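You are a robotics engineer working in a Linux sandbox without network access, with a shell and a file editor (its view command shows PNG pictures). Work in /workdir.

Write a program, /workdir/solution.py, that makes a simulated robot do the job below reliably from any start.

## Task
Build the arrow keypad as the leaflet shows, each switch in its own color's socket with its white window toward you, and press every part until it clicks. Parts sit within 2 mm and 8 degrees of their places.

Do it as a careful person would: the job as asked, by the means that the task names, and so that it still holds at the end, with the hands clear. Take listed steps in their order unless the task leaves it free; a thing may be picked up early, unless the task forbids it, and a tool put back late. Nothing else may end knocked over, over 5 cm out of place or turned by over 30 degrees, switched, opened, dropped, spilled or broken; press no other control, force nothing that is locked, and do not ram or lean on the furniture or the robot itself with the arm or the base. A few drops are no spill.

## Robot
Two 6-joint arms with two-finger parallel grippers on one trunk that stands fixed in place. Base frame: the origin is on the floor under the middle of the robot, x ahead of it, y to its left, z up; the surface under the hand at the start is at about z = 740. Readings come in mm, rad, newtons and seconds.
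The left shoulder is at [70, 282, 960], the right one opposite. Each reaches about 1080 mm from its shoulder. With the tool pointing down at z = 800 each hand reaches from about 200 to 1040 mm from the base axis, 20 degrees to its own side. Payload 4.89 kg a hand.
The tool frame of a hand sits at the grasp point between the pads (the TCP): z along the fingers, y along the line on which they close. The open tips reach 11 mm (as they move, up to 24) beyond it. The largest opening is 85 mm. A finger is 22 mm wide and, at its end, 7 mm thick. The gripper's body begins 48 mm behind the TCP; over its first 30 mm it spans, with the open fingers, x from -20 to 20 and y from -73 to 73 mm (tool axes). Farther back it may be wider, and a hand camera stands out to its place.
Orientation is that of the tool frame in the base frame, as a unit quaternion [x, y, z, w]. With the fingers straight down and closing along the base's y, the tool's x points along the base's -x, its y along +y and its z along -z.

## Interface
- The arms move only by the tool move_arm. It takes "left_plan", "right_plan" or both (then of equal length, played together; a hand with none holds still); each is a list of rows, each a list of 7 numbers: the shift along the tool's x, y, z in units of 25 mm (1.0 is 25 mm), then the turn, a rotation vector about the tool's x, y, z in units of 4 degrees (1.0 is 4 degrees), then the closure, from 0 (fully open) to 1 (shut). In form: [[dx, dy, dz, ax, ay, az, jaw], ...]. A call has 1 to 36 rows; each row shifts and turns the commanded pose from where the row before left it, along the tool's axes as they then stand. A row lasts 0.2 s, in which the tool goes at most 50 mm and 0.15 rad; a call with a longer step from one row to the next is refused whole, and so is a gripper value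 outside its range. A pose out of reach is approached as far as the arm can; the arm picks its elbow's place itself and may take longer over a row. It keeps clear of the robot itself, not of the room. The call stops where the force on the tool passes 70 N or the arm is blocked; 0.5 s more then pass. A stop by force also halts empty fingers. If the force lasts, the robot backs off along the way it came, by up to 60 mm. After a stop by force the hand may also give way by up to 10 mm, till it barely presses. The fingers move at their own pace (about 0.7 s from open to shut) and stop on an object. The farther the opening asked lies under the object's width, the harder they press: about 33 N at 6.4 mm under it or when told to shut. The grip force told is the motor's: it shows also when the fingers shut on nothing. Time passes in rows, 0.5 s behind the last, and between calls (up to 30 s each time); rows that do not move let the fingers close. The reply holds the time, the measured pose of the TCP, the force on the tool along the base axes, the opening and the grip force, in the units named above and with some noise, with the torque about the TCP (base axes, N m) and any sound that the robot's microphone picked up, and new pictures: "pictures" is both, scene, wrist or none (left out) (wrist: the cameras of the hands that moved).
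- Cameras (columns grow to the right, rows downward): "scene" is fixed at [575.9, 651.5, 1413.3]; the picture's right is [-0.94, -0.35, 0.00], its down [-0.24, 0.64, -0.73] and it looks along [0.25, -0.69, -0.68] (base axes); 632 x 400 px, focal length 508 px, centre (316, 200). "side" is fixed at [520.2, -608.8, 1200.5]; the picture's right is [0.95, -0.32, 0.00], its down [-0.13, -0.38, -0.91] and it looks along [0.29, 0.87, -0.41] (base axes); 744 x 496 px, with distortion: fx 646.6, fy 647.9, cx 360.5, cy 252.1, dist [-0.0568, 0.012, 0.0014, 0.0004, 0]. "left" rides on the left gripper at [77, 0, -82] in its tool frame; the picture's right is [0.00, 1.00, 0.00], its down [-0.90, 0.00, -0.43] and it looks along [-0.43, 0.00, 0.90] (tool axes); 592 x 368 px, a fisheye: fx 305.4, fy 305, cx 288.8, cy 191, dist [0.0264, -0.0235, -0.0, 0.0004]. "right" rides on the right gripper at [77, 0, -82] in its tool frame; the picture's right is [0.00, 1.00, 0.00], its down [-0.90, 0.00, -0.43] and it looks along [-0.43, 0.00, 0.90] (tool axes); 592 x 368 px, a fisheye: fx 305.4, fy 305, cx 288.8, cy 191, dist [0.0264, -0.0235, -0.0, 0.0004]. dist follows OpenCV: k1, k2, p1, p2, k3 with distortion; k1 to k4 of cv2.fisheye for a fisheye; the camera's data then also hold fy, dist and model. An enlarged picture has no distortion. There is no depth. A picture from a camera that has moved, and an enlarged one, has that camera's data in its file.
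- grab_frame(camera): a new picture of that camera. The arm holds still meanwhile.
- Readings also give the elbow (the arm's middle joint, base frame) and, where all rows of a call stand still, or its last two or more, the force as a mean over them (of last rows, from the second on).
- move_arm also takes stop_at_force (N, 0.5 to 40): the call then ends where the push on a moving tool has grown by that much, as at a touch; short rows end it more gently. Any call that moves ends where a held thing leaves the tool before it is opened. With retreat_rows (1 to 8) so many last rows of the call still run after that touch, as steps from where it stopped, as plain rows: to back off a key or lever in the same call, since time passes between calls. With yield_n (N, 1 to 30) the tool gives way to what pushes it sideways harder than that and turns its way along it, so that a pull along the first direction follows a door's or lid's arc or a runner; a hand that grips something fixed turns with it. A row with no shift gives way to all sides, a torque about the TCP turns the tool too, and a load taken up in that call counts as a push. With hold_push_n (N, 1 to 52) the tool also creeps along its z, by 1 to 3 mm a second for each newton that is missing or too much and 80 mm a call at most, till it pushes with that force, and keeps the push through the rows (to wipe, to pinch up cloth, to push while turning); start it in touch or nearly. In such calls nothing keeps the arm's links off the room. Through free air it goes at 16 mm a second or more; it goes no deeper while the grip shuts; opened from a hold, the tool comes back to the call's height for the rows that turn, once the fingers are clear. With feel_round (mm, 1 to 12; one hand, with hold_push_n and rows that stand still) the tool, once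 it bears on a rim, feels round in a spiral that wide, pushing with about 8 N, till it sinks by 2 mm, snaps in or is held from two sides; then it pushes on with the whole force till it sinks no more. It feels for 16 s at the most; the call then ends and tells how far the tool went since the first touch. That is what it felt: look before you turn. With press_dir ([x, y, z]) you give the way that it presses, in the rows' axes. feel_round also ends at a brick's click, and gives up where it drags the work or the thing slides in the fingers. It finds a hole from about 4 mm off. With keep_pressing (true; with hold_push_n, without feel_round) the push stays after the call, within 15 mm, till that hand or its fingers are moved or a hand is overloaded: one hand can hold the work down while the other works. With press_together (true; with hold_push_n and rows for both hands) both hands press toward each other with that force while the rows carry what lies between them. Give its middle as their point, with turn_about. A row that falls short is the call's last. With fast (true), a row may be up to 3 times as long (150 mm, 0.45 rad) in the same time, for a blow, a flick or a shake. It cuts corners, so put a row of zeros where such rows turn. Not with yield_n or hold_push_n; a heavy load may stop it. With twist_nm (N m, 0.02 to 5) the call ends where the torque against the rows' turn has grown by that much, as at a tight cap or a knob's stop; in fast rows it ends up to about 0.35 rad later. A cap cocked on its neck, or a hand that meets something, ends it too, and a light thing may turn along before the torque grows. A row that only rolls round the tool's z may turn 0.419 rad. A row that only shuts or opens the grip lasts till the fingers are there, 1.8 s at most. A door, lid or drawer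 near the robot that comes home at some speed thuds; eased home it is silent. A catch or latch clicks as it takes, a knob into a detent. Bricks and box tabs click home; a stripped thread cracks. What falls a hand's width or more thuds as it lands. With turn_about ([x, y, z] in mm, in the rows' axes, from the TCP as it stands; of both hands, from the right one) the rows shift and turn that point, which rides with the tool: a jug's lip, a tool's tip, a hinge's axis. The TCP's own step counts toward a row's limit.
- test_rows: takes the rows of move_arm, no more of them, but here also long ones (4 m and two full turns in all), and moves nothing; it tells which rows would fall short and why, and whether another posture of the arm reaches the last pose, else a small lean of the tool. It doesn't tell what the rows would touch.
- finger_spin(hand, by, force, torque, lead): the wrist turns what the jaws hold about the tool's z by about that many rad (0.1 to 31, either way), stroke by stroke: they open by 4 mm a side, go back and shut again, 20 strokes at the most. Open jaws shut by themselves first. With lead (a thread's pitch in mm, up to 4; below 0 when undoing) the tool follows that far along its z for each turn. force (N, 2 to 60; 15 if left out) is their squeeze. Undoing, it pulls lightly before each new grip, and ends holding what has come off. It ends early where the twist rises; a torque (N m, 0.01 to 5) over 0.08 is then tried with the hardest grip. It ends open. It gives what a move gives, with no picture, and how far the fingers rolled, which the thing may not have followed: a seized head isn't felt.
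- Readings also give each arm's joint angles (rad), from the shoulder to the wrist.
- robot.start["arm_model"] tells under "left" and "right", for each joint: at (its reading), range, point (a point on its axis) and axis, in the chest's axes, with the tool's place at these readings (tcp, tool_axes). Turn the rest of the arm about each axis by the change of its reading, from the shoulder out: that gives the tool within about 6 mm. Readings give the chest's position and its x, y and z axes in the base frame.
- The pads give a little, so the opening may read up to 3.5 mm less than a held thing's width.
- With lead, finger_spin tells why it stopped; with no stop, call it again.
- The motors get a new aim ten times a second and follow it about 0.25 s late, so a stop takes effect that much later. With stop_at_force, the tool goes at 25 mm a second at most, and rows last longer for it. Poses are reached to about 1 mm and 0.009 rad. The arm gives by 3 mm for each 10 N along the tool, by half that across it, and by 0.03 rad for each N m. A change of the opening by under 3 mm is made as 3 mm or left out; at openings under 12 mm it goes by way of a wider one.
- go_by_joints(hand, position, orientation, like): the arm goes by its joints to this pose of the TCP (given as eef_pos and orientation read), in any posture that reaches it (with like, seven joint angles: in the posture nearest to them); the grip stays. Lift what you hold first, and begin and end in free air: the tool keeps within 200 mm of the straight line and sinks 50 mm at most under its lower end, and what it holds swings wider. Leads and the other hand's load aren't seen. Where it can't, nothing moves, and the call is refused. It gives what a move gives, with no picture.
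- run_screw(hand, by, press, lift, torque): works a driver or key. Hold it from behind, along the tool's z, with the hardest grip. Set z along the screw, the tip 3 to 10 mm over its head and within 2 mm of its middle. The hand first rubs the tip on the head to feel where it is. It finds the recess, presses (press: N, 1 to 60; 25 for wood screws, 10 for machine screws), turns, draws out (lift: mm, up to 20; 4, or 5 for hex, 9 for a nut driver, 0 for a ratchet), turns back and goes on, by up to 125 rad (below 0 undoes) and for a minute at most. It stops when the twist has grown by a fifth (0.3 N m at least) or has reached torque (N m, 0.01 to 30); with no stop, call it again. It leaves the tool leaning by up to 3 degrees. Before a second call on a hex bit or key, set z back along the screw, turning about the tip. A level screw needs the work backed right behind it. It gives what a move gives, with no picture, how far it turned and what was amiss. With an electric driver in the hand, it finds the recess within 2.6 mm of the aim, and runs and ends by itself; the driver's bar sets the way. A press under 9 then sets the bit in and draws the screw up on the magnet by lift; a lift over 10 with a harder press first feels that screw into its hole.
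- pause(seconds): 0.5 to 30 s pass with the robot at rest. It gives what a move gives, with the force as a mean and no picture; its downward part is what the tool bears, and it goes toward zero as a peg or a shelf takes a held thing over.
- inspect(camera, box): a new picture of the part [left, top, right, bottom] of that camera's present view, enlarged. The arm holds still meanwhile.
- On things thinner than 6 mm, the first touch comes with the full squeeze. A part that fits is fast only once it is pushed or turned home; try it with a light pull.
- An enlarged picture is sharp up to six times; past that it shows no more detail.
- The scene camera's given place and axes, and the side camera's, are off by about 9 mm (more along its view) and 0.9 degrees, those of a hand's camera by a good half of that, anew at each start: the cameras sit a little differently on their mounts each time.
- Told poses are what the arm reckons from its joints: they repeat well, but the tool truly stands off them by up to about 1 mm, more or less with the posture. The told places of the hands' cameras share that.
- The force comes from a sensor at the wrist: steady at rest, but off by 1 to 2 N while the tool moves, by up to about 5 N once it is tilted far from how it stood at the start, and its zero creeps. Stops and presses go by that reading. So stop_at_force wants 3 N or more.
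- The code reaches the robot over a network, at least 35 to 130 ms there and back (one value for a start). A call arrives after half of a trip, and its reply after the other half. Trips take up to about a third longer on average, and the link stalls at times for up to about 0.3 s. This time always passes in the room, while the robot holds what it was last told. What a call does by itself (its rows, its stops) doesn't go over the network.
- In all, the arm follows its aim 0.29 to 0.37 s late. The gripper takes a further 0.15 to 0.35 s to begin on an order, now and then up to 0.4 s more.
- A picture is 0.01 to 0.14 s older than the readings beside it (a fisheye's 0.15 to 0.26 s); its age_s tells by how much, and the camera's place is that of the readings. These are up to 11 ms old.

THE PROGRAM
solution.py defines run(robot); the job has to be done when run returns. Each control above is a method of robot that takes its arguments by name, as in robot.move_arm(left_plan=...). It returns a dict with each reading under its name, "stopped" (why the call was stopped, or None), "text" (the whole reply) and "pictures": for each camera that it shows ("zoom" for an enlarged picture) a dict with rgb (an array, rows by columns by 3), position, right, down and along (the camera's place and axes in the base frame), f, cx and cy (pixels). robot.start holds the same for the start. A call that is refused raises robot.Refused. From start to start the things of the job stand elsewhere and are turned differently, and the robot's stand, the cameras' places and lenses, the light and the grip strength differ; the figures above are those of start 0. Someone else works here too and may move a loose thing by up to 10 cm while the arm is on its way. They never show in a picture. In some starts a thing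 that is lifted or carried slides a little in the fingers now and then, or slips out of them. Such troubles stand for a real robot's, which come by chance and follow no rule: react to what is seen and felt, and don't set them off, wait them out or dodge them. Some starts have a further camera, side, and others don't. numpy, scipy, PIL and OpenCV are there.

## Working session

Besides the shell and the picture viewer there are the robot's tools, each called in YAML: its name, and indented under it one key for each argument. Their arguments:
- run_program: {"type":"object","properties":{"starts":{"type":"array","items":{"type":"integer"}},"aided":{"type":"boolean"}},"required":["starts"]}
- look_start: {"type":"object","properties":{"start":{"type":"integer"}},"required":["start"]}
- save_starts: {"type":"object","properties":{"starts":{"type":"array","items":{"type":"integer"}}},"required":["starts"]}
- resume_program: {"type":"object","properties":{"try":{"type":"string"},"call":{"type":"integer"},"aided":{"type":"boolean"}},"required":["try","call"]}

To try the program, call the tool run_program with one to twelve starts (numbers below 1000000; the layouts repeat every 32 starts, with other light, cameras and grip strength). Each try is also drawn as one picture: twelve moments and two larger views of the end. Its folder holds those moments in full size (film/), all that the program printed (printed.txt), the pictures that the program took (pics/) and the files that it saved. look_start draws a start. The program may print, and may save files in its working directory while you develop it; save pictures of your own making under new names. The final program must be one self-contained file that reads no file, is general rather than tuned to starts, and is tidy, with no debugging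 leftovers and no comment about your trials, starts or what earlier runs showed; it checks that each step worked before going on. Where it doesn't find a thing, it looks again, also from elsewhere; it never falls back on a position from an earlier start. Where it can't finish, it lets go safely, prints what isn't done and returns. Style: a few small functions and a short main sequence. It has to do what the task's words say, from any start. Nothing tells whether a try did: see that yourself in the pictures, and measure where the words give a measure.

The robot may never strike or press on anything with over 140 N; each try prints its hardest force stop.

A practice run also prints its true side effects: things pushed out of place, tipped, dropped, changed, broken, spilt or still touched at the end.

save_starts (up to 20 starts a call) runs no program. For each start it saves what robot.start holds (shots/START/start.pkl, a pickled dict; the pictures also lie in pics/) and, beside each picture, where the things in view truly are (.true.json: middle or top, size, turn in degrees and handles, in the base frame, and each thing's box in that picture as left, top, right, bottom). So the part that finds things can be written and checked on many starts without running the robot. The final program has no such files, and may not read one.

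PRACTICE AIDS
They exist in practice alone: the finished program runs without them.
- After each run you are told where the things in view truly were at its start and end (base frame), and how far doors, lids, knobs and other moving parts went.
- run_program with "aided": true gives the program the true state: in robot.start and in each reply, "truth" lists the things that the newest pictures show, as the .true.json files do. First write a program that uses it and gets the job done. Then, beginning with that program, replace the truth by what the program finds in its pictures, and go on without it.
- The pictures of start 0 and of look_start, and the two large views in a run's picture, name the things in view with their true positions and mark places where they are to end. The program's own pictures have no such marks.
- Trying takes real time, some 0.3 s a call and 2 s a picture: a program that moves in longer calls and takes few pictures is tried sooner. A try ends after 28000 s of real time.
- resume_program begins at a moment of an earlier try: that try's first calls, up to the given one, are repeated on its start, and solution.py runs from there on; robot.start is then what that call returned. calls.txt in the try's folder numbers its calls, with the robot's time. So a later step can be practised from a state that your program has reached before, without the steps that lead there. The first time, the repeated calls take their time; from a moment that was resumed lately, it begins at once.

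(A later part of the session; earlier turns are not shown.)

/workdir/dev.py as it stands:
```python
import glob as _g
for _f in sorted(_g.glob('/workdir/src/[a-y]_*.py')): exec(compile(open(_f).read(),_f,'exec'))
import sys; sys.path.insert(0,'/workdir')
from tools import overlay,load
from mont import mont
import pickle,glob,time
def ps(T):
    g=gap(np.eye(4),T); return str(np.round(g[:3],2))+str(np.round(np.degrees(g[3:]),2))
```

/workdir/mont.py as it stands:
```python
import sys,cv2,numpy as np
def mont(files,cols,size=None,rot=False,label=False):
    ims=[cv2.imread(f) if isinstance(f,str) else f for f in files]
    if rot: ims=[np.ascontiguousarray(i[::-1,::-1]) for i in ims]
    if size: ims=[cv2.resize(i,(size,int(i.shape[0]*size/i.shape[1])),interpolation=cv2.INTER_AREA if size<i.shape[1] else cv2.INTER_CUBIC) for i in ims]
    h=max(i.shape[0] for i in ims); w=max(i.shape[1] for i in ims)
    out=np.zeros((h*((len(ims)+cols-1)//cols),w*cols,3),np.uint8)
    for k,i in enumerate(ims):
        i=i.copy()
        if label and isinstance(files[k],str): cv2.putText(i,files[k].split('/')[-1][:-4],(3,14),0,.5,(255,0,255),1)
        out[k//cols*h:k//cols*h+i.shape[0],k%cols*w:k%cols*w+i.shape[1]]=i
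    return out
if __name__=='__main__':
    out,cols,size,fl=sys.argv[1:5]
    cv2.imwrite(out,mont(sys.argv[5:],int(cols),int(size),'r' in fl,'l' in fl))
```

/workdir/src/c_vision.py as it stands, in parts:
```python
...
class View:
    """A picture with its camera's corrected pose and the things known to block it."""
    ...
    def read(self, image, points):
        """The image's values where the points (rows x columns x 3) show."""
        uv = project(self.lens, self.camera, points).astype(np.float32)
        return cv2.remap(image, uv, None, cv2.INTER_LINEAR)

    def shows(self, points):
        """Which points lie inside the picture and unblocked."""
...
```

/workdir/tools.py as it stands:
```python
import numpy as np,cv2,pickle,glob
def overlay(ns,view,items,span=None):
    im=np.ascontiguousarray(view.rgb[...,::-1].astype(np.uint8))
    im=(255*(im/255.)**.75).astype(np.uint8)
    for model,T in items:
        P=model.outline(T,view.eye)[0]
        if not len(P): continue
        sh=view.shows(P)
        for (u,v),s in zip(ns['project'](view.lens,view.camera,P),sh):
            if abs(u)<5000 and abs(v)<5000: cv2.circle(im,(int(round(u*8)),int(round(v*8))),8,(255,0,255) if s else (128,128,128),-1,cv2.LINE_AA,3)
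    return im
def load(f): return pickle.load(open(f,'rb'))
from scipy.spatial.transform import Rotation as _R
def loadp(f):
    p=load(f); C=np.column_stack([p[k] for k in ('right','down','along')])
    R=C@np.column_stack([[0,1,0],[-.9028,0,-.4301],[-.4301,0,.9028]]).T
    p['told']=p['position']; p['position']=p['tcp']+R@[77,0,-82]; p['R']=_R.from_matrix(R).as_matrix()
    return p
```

run_program:
  starts: [1,3,8,12,20,22]
  aided: true

```text
start 1: the program ran to its end; ended at 17 s after 10 calls; force stops 0; side effects: none; picture: runs/013_start1/film.png
truly, at the start (base frame, mm): keypad case middle [805.0, -20.0, 766.0], turned -90.0 degrees; purple controller module middle [616.0, 20.0, 747.0], turned -84.0 degrees; display module middle [852.0, -154.0, 756.0], turned -85.0 degrees; blue key switch middle [865.0, 235.0, 749.0], turned -17.0 degrees; red key switch middle [920.0, 10.0, 759.0], turned 85.0 degrees; yellow key switch middle [729.0, 49.0, 759.0], turned -175.0 degrees; green key switch middle [725.0, 152.0, 759.0], turned 77.0 degrees; blue keycap middle [917.0, -167.0, 756.0], turned -152.0 degrees; red keycap middle [936.0, 86.0, 746.0], turned 5.0 degrees; yellow keycap middle [766.0, 275.0, 746.0], turned 163.0 degrees; green keycap middle [595.0, 142.0, 746.0], turned 104.0 degrees; knurled knob middle [645.0, 61.0, 748.0], turned 174.0 degrees; knurled knob middle [705.0, -20.0, 758.0], turned -123.0 degrees; blue serial card middle [733.0, -292.0, 781.0], turned 180.0 degrees; red processor card middle [765.0, -292.0, 781.0], turned 180.0 degrees; white video card middle [797.0, -292.0, 781.0], turned 180.0 degrees
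truly, at the end (base frame, mm): keypad case middle [805.0, -20.0, 766.0], turned -90.0 degrees; purple controller module middle [616.0, 20.0, 747.0], turned -84.0 degrees; display module middle [852.0, -154.0, 756.0], turned -85.0 degrees; blue key switch middle [865.0, 235.0, 749.0], turned -17.0 degrees; red key switch middle [920.0, 10.0, 759.0], turned 85.0 degrees; yellow key switch middle [729.0, 49.0, 759.0], turned -175.0 degrees; green key switch middle [725.0, 152.0, 759.0], turned 77.0 degrees; blue keycap middle [917.0, -167.0, 756.0], turned -152.0 degrees; red keycap middle [936.0, 86.0, 746.0], turned 5.0 degrees; yellow keycap middle [766.0, 275.0, 746.0], turned 163.0 degrees; green keycap middle [595.0, 142.0, 746.0], turned 104.0 degrees; knurled knob middle [645.0, 61.0, 748.0], turned 174.0 degrees; knurled knob middle [705.0, -20.0, 758.0], turned -123.0 degrees; red processor card middle [765.0, -292.0, 781.0], turned 180.0 degrees; white video card middle [797.0, -292.0, 781.0], turned 180.0 degrees; blue serial card middle [733.0, -292.0, 781.0], turned 180.0 degrees

start 3: the program ran to its end; ended at 16 s after 10 calls; force stops 0; side effects: none; picture: runs/013_start3/film.png
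truly, at the start (base frame, mm): keypad case middle [480.0, -214.0, 764.0], turned -24.0 degrees; purple controller module middle [703.0, -198.0, 757.0], turned -102.0 degrees; display module middle [692.0, -305.0, 756.0], turned 84.0 degrees; blue key switch middle [694.0, 42.0, 749.0], turned -89.0 degrees; red key switch middle [640.0, -199.0, 759.0], turned -47.0 degrees; yellow key switch middle [433.0, -341.0, 749.0], turned -163.0 degrees; green key switch middle [495.0, -36.0, 759.0], turned -101.0 degrees; blue keycap middle [426.0, 55.0, 746.0], turned 120.0 degrees; red keycap middle [660.0, -129.0, 756.0], turned -168.0 degrees; yellow keycap middle [629.0, -29.0, 756.0], turned -54.0 degrees; green keycap middle [701.0, -144.0, 756.0], turned 144.0 degrees; knurled knob middle [585.0, -417.0, 758.0], turned -36.0 degrees; knurled knob middle [503.0, -91.0, 758.0], turned 9.0 degrees; blue usb lead middle [540.0, 140.0, 743.0]; blue usb plug middle [642.0, 172.0, 745.0], turned -90.0 degrees; blue usb plug middle [642.0, 108.0, 745.0], turned -90.0 degrees
truly, at the end (base frame, mm): keypad case middle [480.0, -214.0, 764.0], turned -24.0 degrees; purple controller module middle [703.0, -198.0, 757.0], turned -102.0 degrees; display module middle [692.0, -305.0, 756.0], turned 84.0 degrees; blue key switch middle [694.0, 42.0, 749.0], turned -89.0 degrees; red key switch middle [640.0, -199.0, 759.0], turned -47.0 degrees; yellow key switch middle [433.0, -341.0, 749.0], turned -163.0 degrees; green key switch middle [495.0, -36.0, 759.0], turned -101.0 degrees; blue keycap middle [426.0, 55.0, 746.0], turned 120.0 degrees; red keycap middle [660.0, -129.0, 756.0], turned -168.0 degrees; yellow keycap middle [629.0, -29.0, 756.0], turned -54.0 degrees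; green keycap middle [701.0, -144.0, 756.0], turned 144.0 degrees; knurled knob middle [585.0, -417.0, 758.0], turned -36.0 degrees; knurled knob middle [503.0, -91.0, 758.0], turned 9.0 degrees; keypad leaflet middle [845.0, -216.0, 873.0], turned -90.0 degrees; teal kit board middle [605.0, -220.0, 748.0], turned -90.0 degrees; green memory card middle [661.0, -492.0, 781.0], turned 180.0 degrees

start 8: the program ran to its end; ended at 17 s after 10 calls; force stops 0; side effects: none; picture: runs/013_start8/film.png
truly, at the start (base frame, mm): keypad case middle [893.0, 73.0, 766.0], turned 1.0 degrees; purple controller module middle [919.0, -97.0, 757.0], turned -114.0 degrees; display module middle [938.0, -164.0, 756.0], turned 36.0 degrees; blue key switch middle [867.0, 153.0, 759.0], turned 71.0 degrees; red key switch middle [832.0, 298.0, 749.0], turned -154.0 degrees; yellow key switch middle [752.0, 182.0, 759.0], turned -147.0 degrees; green key switch middle [709.0, 105.0, 749.0], turned 49.0 degrees; blue keycap middle [758.0, 42.0, 756.0], turned 60.0 degrees; red keycap middle [656.0, 66.0, 746.0], turned -146.0 degrees; yellow keycap middle [971.0, -49.0, 756.0], turned -136.0 degrees; green keycap middle [763.0, -24.0, 756.0], turned 156.0 degrees; knurled knob middle [752.0, -168.0, 758.0], turned -169.0 degrees; knurled knob middle [707.0, -33.0, 748.0], turned -20.0 degrees; blue serial card middle [783.0, -242.0, 781.0], turned 180.0 degrees; red processor card middle [815.0, -242.0, 781.0], turned 180.0 degrees; white video card middle [847.0, -242.0, 781.0], turned 180.0 degrees
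truly, at the end (base frame, mm): keypad case middle [893.0, 73.0, 766.0], turned 1.0 degrees; purple controller module middle [919.0, -97.0, 757.0], turned -114.0 degrees; display module middle [938.0, -164.0, 756.0], turned 36.0 degrees; blue key switch middle [867.0, 153.0, 759.0], turned 71.0 degrees; red key switch middle [832.0, 298.0, 749.0], turned -154.0 degrees; yellow key switch middle [752.0, 182.0, 759.0], turned -147.0 degrees; green key switch middle [709.0, 105.0, 749.0], turned 49.0 degrees; blue keycap middle [758.0, 42.0, 756.0], turned 60.0 degrees; red keycap middle [656.0, 66.0, 746.0], turned -146.0 degrees; yellow keycap middle [971.0, -49.0, 756.0], turned -136.0 degrees; green keycap middle [763.0, -24.0, 756.0], turned 156.0 degrees; knurled knob middle [752.0, -168.0, 758.0], turned -169.0 degrees; knurled knob middle [707.0, -33.0, 748.0], turned -20.0 degrees; blue serial card middle [783.0, -242.0, 781.0], turned 180.0 degrees; red processor card middle [815.0, -242.0, 781.0], turned 180.0 degrees; white video card middle [847.0, -242.0, 781.0], turned 180.0 degrees

start 12: the program ran to its end; ended at 17 s after 10 calls; force stops 0; side effects: none; picture: runs/013_start12/film.png
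truly, at the start (base frame, mm): keypad case middle [785.0, 23.0, 766.0], turned -78.0 degrees; purple controller module middle [673.0, 23.0, 753.0], turned -69.0 degrees; display module middle [896.0, -92.0, 756.0], turned 112.0 degrees; blue key switch middle [842.0, 215.0, 759.0], turned -96.0 degrees; red key switch middle [800.0, 238.0, 759.0], turned -122.0 degrees; yellow key switch middle [792.0, 200.0, 759.0], turned 130.0 degrees; green key switch middle [887.0, 198.0, 759.0], turned -129.0 degrees; blue keycap middle [946.0, 160.0, 748.0], turned 99.0 degrees; red keycap middle [931.0, -37.0, 752.0], turned 108.0 degrees; yellow keycap middle [795.0, 282.0, 746.0], turned 179.0 degrees; green keycap middle [670.0, 241.0, 748.0], turned -12.0 degrees; knurled knob middle [662.0, -57.0, 748.0], turned -140.0 degrees; knurled knob middle [628.0, -127.0, 748.0], turned -158.0 degrees; blue usb lead middle [740.0, 390.0, 743.0]; green audio lead middle [740.0, 520.0, 743.0]; blue usb plug middle [842.0, 422.0, 745.0], turned -90.0 degrees
truly, at the end (base frame, mm): keypad case middle [785.0, 23.0, 766.0], turned -78.0 degrees; purple controller module middle [673.0, 23.0, 753.0], turned -69.0 degrees; display module middle [896.0, -92.0, 756.0], turned 112.0 degrees; blue key switch middle [842.0, 215.0, 759.0], turned -96.0 degrees; red key switch middle [800.0, 238.0, 759.0], turned -122.0 degrees; yellow key switch middle [792.0, 200.0, 759.0], turned 130.0 degrees; green key switch middle [887.0, 198.0, 759.0], turned -129.0 degrees; blue keycap middle [946.0, 160.0, 748.0], turned 99.0 degrees; red keycap middle [931.0, -37.0, 752.0], turned 108.0 degrees; yellow keycap middle [795.0, 282.0, 746.0], turned 179.0 degrees; green keycap middle [670.0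, 241.0, 748.0], turned -12.0 degrees; knurled knob middle [662.0, -57.0, 748.0], turned -140.0 degrees; knurled knob middle [628.0, -127.0, 748.0], turned -158.0 degrees; red processor card middle [765.0, -242.0, 781.0], turned 180.0 degrees; white video card middle [797.0, -242.0, 781.0], turned 180.0 degrees; blue serial card middle [733.0, -242.0, 781.0], turned 180.0 degrees

start 20: the program ran to its end; ended at 17 s after 10 calls; force stops 0; side effects: none; picture: runs/013_start20/film.png
truly, at the start (base frame, mm): keypad case middle [855.0, -20.0, 766.0], turned -90.0 degrees; purple controller module middle [973.0, -7.0, 757.0], turned 24.0 degrees; display module middle [678.0, -55.0, 746.0], turned -8.0 degrees; blue key switch middle [756.0, 138.0, 759.0], turned 169.0 degrees; red key switch middle [968.0, 197.0, 759.0], turned 161.0 degrees; yellow key switch middle [853.0, 156.0, 759.0], turned 140.0 degrees; green key switch middle [765.0, -142.0, 759.0], turned 102.0 degrees; blue keycap middle [740.0, -99.0, 756.0], turned 141.0 degrees; red keycap middle [707.0, 59.0, 746.0], turned 37.0 degrees; yellow keycap middle [873.0, 234.0, 746.0], turned -125.0 degrees; green keycap middle [775.0, 255.0, 746.0], turned -31.0 degrees; knurled knob middle [618.0, -161.0, 748.0], turned -120.0 degrees; knurled knob middle [784.0, -224.0, 758.0], turned 115.0 degrees; blue serial card middle [783.0, -292.0, 781.0], turned 180.0 degrees; blue usb lead middle [790.0, 340.0, 743.0]; red processor card middle [815.0, -292.0, 781.0], turned 180.0 degrees
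truly, at the end (base frame, mm): keypad case middle [855.0, -20.0, 766.0], turned -90.0 degrees; purple controller module middle [973.0, -7.0, 757.0], turned 24.0 degrees; display module middle [678.0, -55.0, 746.0], turned -8.0 degrees; blue key switch middle [756.0, 138.0, 759.0], turned 169.0 degrees; red key switch middle [968.0, 197.0, 759.0], turned 161.0 degrees; yellow key switch middle [853.0, 156.0, 759.0], turned 140.0 degrees; green key switch middle [765.0, -142.0, 759.0], turned 102.0 degrees; blue keycap middle [740.0, -99.0, 756.0], turned 141.0 degrees; red keycap middle [707.0, 59.0, 746.0], turned 37.0 degrees; yellow keycap middle [873.0, 234.0, 746.0], turned -125.0 degrees; green keycap middle [775.0, 255.0, 746.0], turned -31.0 degrees; knurled knob middle [618.0, -161.0, 748.0], turned -120.0 degrees; knurled knob middle [784.0, -224.0, 758.0], turned 115.0 degrees; blue serial card middle [783.0, -292.0, 781.0], turned 180.0 degrees; red processor card middle [815.0, -292.0, 781.0], turned 180.0 degrees; white video card middle [847.0, -292.0, 781.0], turned 180.0 degrees

start 22: the program ran to its end; ended at 17 s after 10 calls; force stops 0; side effects: none; picture: runs/013_start22/film.png
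truly, at the start (base frame, mm): keypad case middle [644.0, 63.0, 762.0], turned 88.0 degrees; purple controller module middle [774.0, 189.0, 757.0], turned -85.0 degrees; display module middle [896.0, 109.0, 756.0], turned 75.0 degrees; blue key switch middle [737.0, 100.0, 759.0], turned -48.0 degrees; red key switch middle [799.0, 228.0, 759.0], turned -51.0 degrees; yellow key switch middle [707.0, 308.0, 759.0], turned -138.0 degrees; green key switch middle [928.0, 258.0, 749.0], turned -10.0 degrees; blue keycap middle [875.0, 267.0, 756.0], turned 14.0 degrees; red keycap middle [698.0, 214.0, 756.0], turned 80.0 degrees; yellow keycap middle [884.0, 49.0, 756.0], turned 25.0 degrees; green keycap middle [789.0, 299.0, 756.0], turned -177.0 degrees; knurled knob middle [692.0, -111.0, 758.0], turned -137.0 degrees; knurled knob middle [882.0, -93.0, 758.0], turned -111.0 degrees; blue serial card middle [733.0, -192.0, 781.0], turned 180.0 degrees; red processor card middle [765.0, -192.0, 781.0], turned 180.0 degrees; white video card middle [797.0, -192.0, 781.0], turned 180.0 degrees
truly, at the end (base frame, mm): keypad case middle [644.0, 63.0, 762.0], turned 88.0 degrees; purple controller module middle [774.0, 189.0, 757.0], turned -85.0 degrees; display module middle [896.0, 109.0, 756.0], turned 75.0 degrees; blue key switch middle [737.0, 100.0, 759.0], turned -48.0 degrees; red key switch middle [799.0, 228.0, 759.0], turned -51.0 degrees; yellow key switch middle [707.0, 308.0, 759.0], turned -138.0 degrees; green key switch middle [928.0, 258.0, 749.0], turned -10.0 degrees; blue keycap middle [875.0, 267.0, 756.0], turned 14.0 degrees; red keycap middle [698.0, 214.0, 756.0], turned 80.0 degrees; yellow keycap middle [884.0, 49.0, 756.0],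 turned 25.0 degrees; green keycap middle [789.0, 299.0, 756.0], turned -177.0 degrees; knurled knob middle [692.0, -111.0, 758.0], turned -137.0 degrees; knurled knob middle [882.0, -93.0, 758.0], turned -111.0 degrees; red processor card middle [765.0, -192.0, 781.0], turned 180.0 degrees; white video card middle [797.0, -192.0, 781.0], turned 180.0 degrees; blue serial card middle [733.0, -192.0, 781.0], turned 180.0 degrees
```

```bash
cd /workdir && export OMP_NUM_THREADS=1 OPENBLAS_NUM_THREADS=1; python3 - <<'EOF'
import json,glob,numpy as np,collections
rel=collections.defaultdict(list)
for s in range(32):
    T={}
    for f in glob.glob(f'shots/{s}/**/*.true.json',recursive=True):
        d=json.load(open(f)); d=d if isinstance(d,list) else d.get('things',d)
        for t in d: T[t['name'],tuple(t.get('centre',(0,0,0)))]=t
    mat=[k[1] for k in T if k[0]=='teal kit board']
    if not mat: continue
    for (n,c),t in T.items():
        if not any(w in n for w in ('key sw','keycap','knob','module','case')): rel[n].append((tuple(np.round(np.subtract(c,(*mat[0][:2],0))).astype(int).tolist()),tuple(t.get('size',())),t.get('yaw'),t.get('tilt'),tuple(t.get('foot_top_z',()))))
for n,v in rel.items(): print(n,collections.Counter(v).most_common(4))
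EOF
cat > m_o.py <<'EOF'
exec(open('dev.py').read())
ims=[]
for s in (3,12):
    D=load(f'runs/013_start{s}/survey.pkl')
    xs=np.arange(1150,330,-1.); ys=np.arange(480,-560,-1.); G=np.stack([*np.meshgrid(xs,ys,indexing='ij'),np.full((len(xs),len(ys)),750.)],-1)
    best=np.full(G.shape[:2],1e9); im=np.zeros(G.shape,np.uint8)
    for p,tool,side,tr in D:
        v=View(p,tool,np.eye(4)); d=np.linalg.norm(G-v.eye-(120,0,0),axis=-1); d[~v.shows(G)]=1e9; m=d<best; best[m]=d[m]; im[m]=v.read(v.rgb,G)[m][:,::-1]
    mx,my={3:(605,-220),12:(805,30)}[s]
    for x in range(-200,300,100): cv2.putText(im,str(x),(int(480-my),int(1150-mx-x)),0,.4,(255,0,255))
    for y in range(-400,500,100): cv2.putText(im,str(y),(int(480-my-y),int(1150-mx)),0,.4,(255,0,255))
    ims.append(im)
cv2.imwrite('v/a.png',mont(ims,2))
EOF
python3 m_o.py
```

```text
(no output)
```

View /workdir/v/a.png

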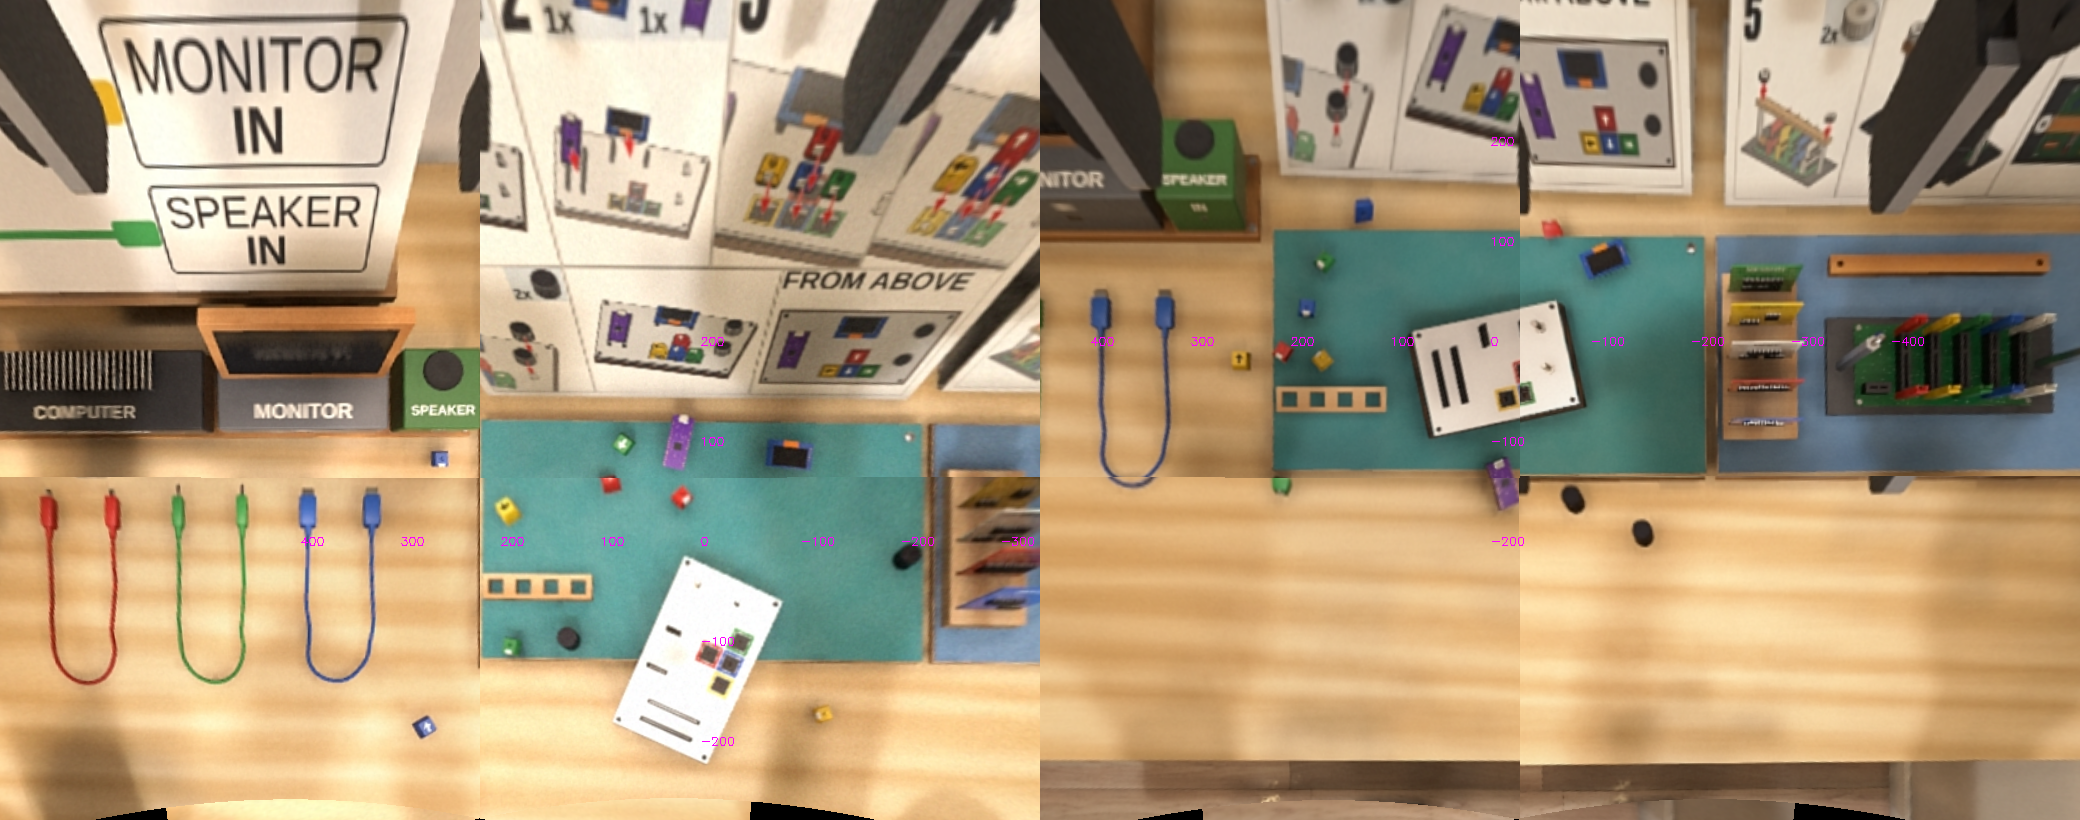

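```bash
cd /workdir && export OMP_NUM_THREADS=1 OPENBLAS_NUM_THREADS=1; find shots/0 -type f | head -20; python3 - <<'EOF'
import json,glob,numpy as np,collections,pickle
rel=collections.defaultdict(list)
def add(L,s):
    T={(t['name'],tuple(t['centre'])):t for t in L if 'centre' in t}
    mat=[k[1] for k in T if k[0]=='teal kit board']
    if not mat:
        c=[k[1] for k in T if k[0]=='red processor card']
        if not c: print(s,'no ref'); return
        mat=[(c[0][0]+40,c[0][1]+272)]
    for (n,c),t in T.items():
        if not any(w in n for w in ('key sw','keycap','knob','module','case')): rel[n].append((tuple(np.round(np.subtract(c,(*mat[0][:2],0))).astype(int).tolist()),tuple(t.get('size',())),t.get('yaw'),t.get('tilt'),tuple(t.get('foot_top_z',()))))
for s in (1,3,8,12,20,22): add([t for d in pickle.load(open(f'runs/013_start{s}/survey.pkl','rb')) for t in d[3]],s)
for f0 in range(32):
    L=[]
    for f in glob.glob(f'shots/{f0}/**/*true.json',recursive=True):
        d=json.load(open(f)); L+=d if isinstance(d,list) else [x for v in d.values() if isinstance(v,list) for x in v]
    add([t for t in L if isinstance(t,dict)],f0)
for n,v in rel.items(): print(n,collections.Counter(v).most_common(5))
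EOF
```

```text
shots/0/start.pkl
shots/0/pics/000_scene.png
shots/0/pics/000_left.json
shots/0/pics/000_left.png
shots/0/pics/000_side.true.json
shots/0/pics/000_scene.json
shots/0/pics/000_scene.true.json
shots/0/pics/000_right.true.json
shots/0/pics/000_right.png
shots/0/pics/000_left.true.json
shots/0/pics/000_side.json
shots/0/pics/000_right.json
shots/0/pics/000_side.png
0 no ref
3 no ref
5 no ref
6 no ref
12 no ref
13 no ref
16 no ref
blue usb lead [(((-65, 360, 743), (), None, None, ()), 10)]
blue usb plug [(((37, 328, 745), (17.0, 10.0, 48.0), -90.0, 90, (740.0, 750.0)), 4), (((37, 392, 745), (17.0, 10.0, 48.0), -90.0, 90, (740.0, 750.0)), 4), (((47, 319, 745), (17.0, 10.0, 48.0), -90.0, 90, (740.0, 750.0)), 1)]
blue serial card [(((-72, -272, 781), (4.0, 60.0, 63.0), 180.0, 2, (750.0, 813.0)), 29), (((-62, -281, 781), (4.0, 60.0, 63.0), 180.0, 2, (750.0, 813.0)), 1)]
red processor card [(((-40, -272, 781), (4.0, 60.0, 63.0), 180.0, 2, (750.0, 813.0)), 30), (((-30, -281, 781), (4.0, 60.0, 63.0), 180.0, 2, (750.0, 813.0)), 1)]
white video card [(((-8, -272, 781), (4.0, 60.0, 63.0), 180.0, 2, (750.0, 813.0)), 22), (((2, -281, 781), (4.0, 60.0, 63.0), 180.0, 2, (750.0, 813.0)), 1)]
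green audio lead [(((-65, 490, 743), (), None, None, ()), 1)]
wiring chart [(((293, 555, 995), (420.0, 178.0, 265.0), -90.0, 0, (862.0, 1127.0)), 1)]
green audio plug [(((40, 458, 745), (11.0, 11.0, 53.0), -90.0, 90, (740.0, 751.0)), 1)]
teal kit board [(((0, 0, 748), (440.0, 240.0, 16.0), -90.0, 0, (740.0, 756.0)), 3), (((0, 0, 748), (440.0, 240.0, 16.0), -91.0, 0, (740.0, 756.0)), 1)]
keypad leaflet [(((240, 4, 873), (420.0, 193.0, 265.0), -90.0, 0, (740.0, 1005.0)), 1), (((265, -14, 873), (420.0, 193.0, 265.0), -87.0, 0, (740.0, 1005.0)), 1)]
green memory card [(((56, -272, 781), (4.0, 60.0, 63.0), 180.0, 2, (750.0, 813.0)), 1)]
yellow clock card [(((24, -272, 781), (4.0, 60.0, 63.0), 180.0, 2, (750.0, 813.0)), 1)]
card cage [(((-15, -450, 798), (224.0, 96.0, 97.0), -90.0, 0, (750.0, 847.0)), 1)]
```

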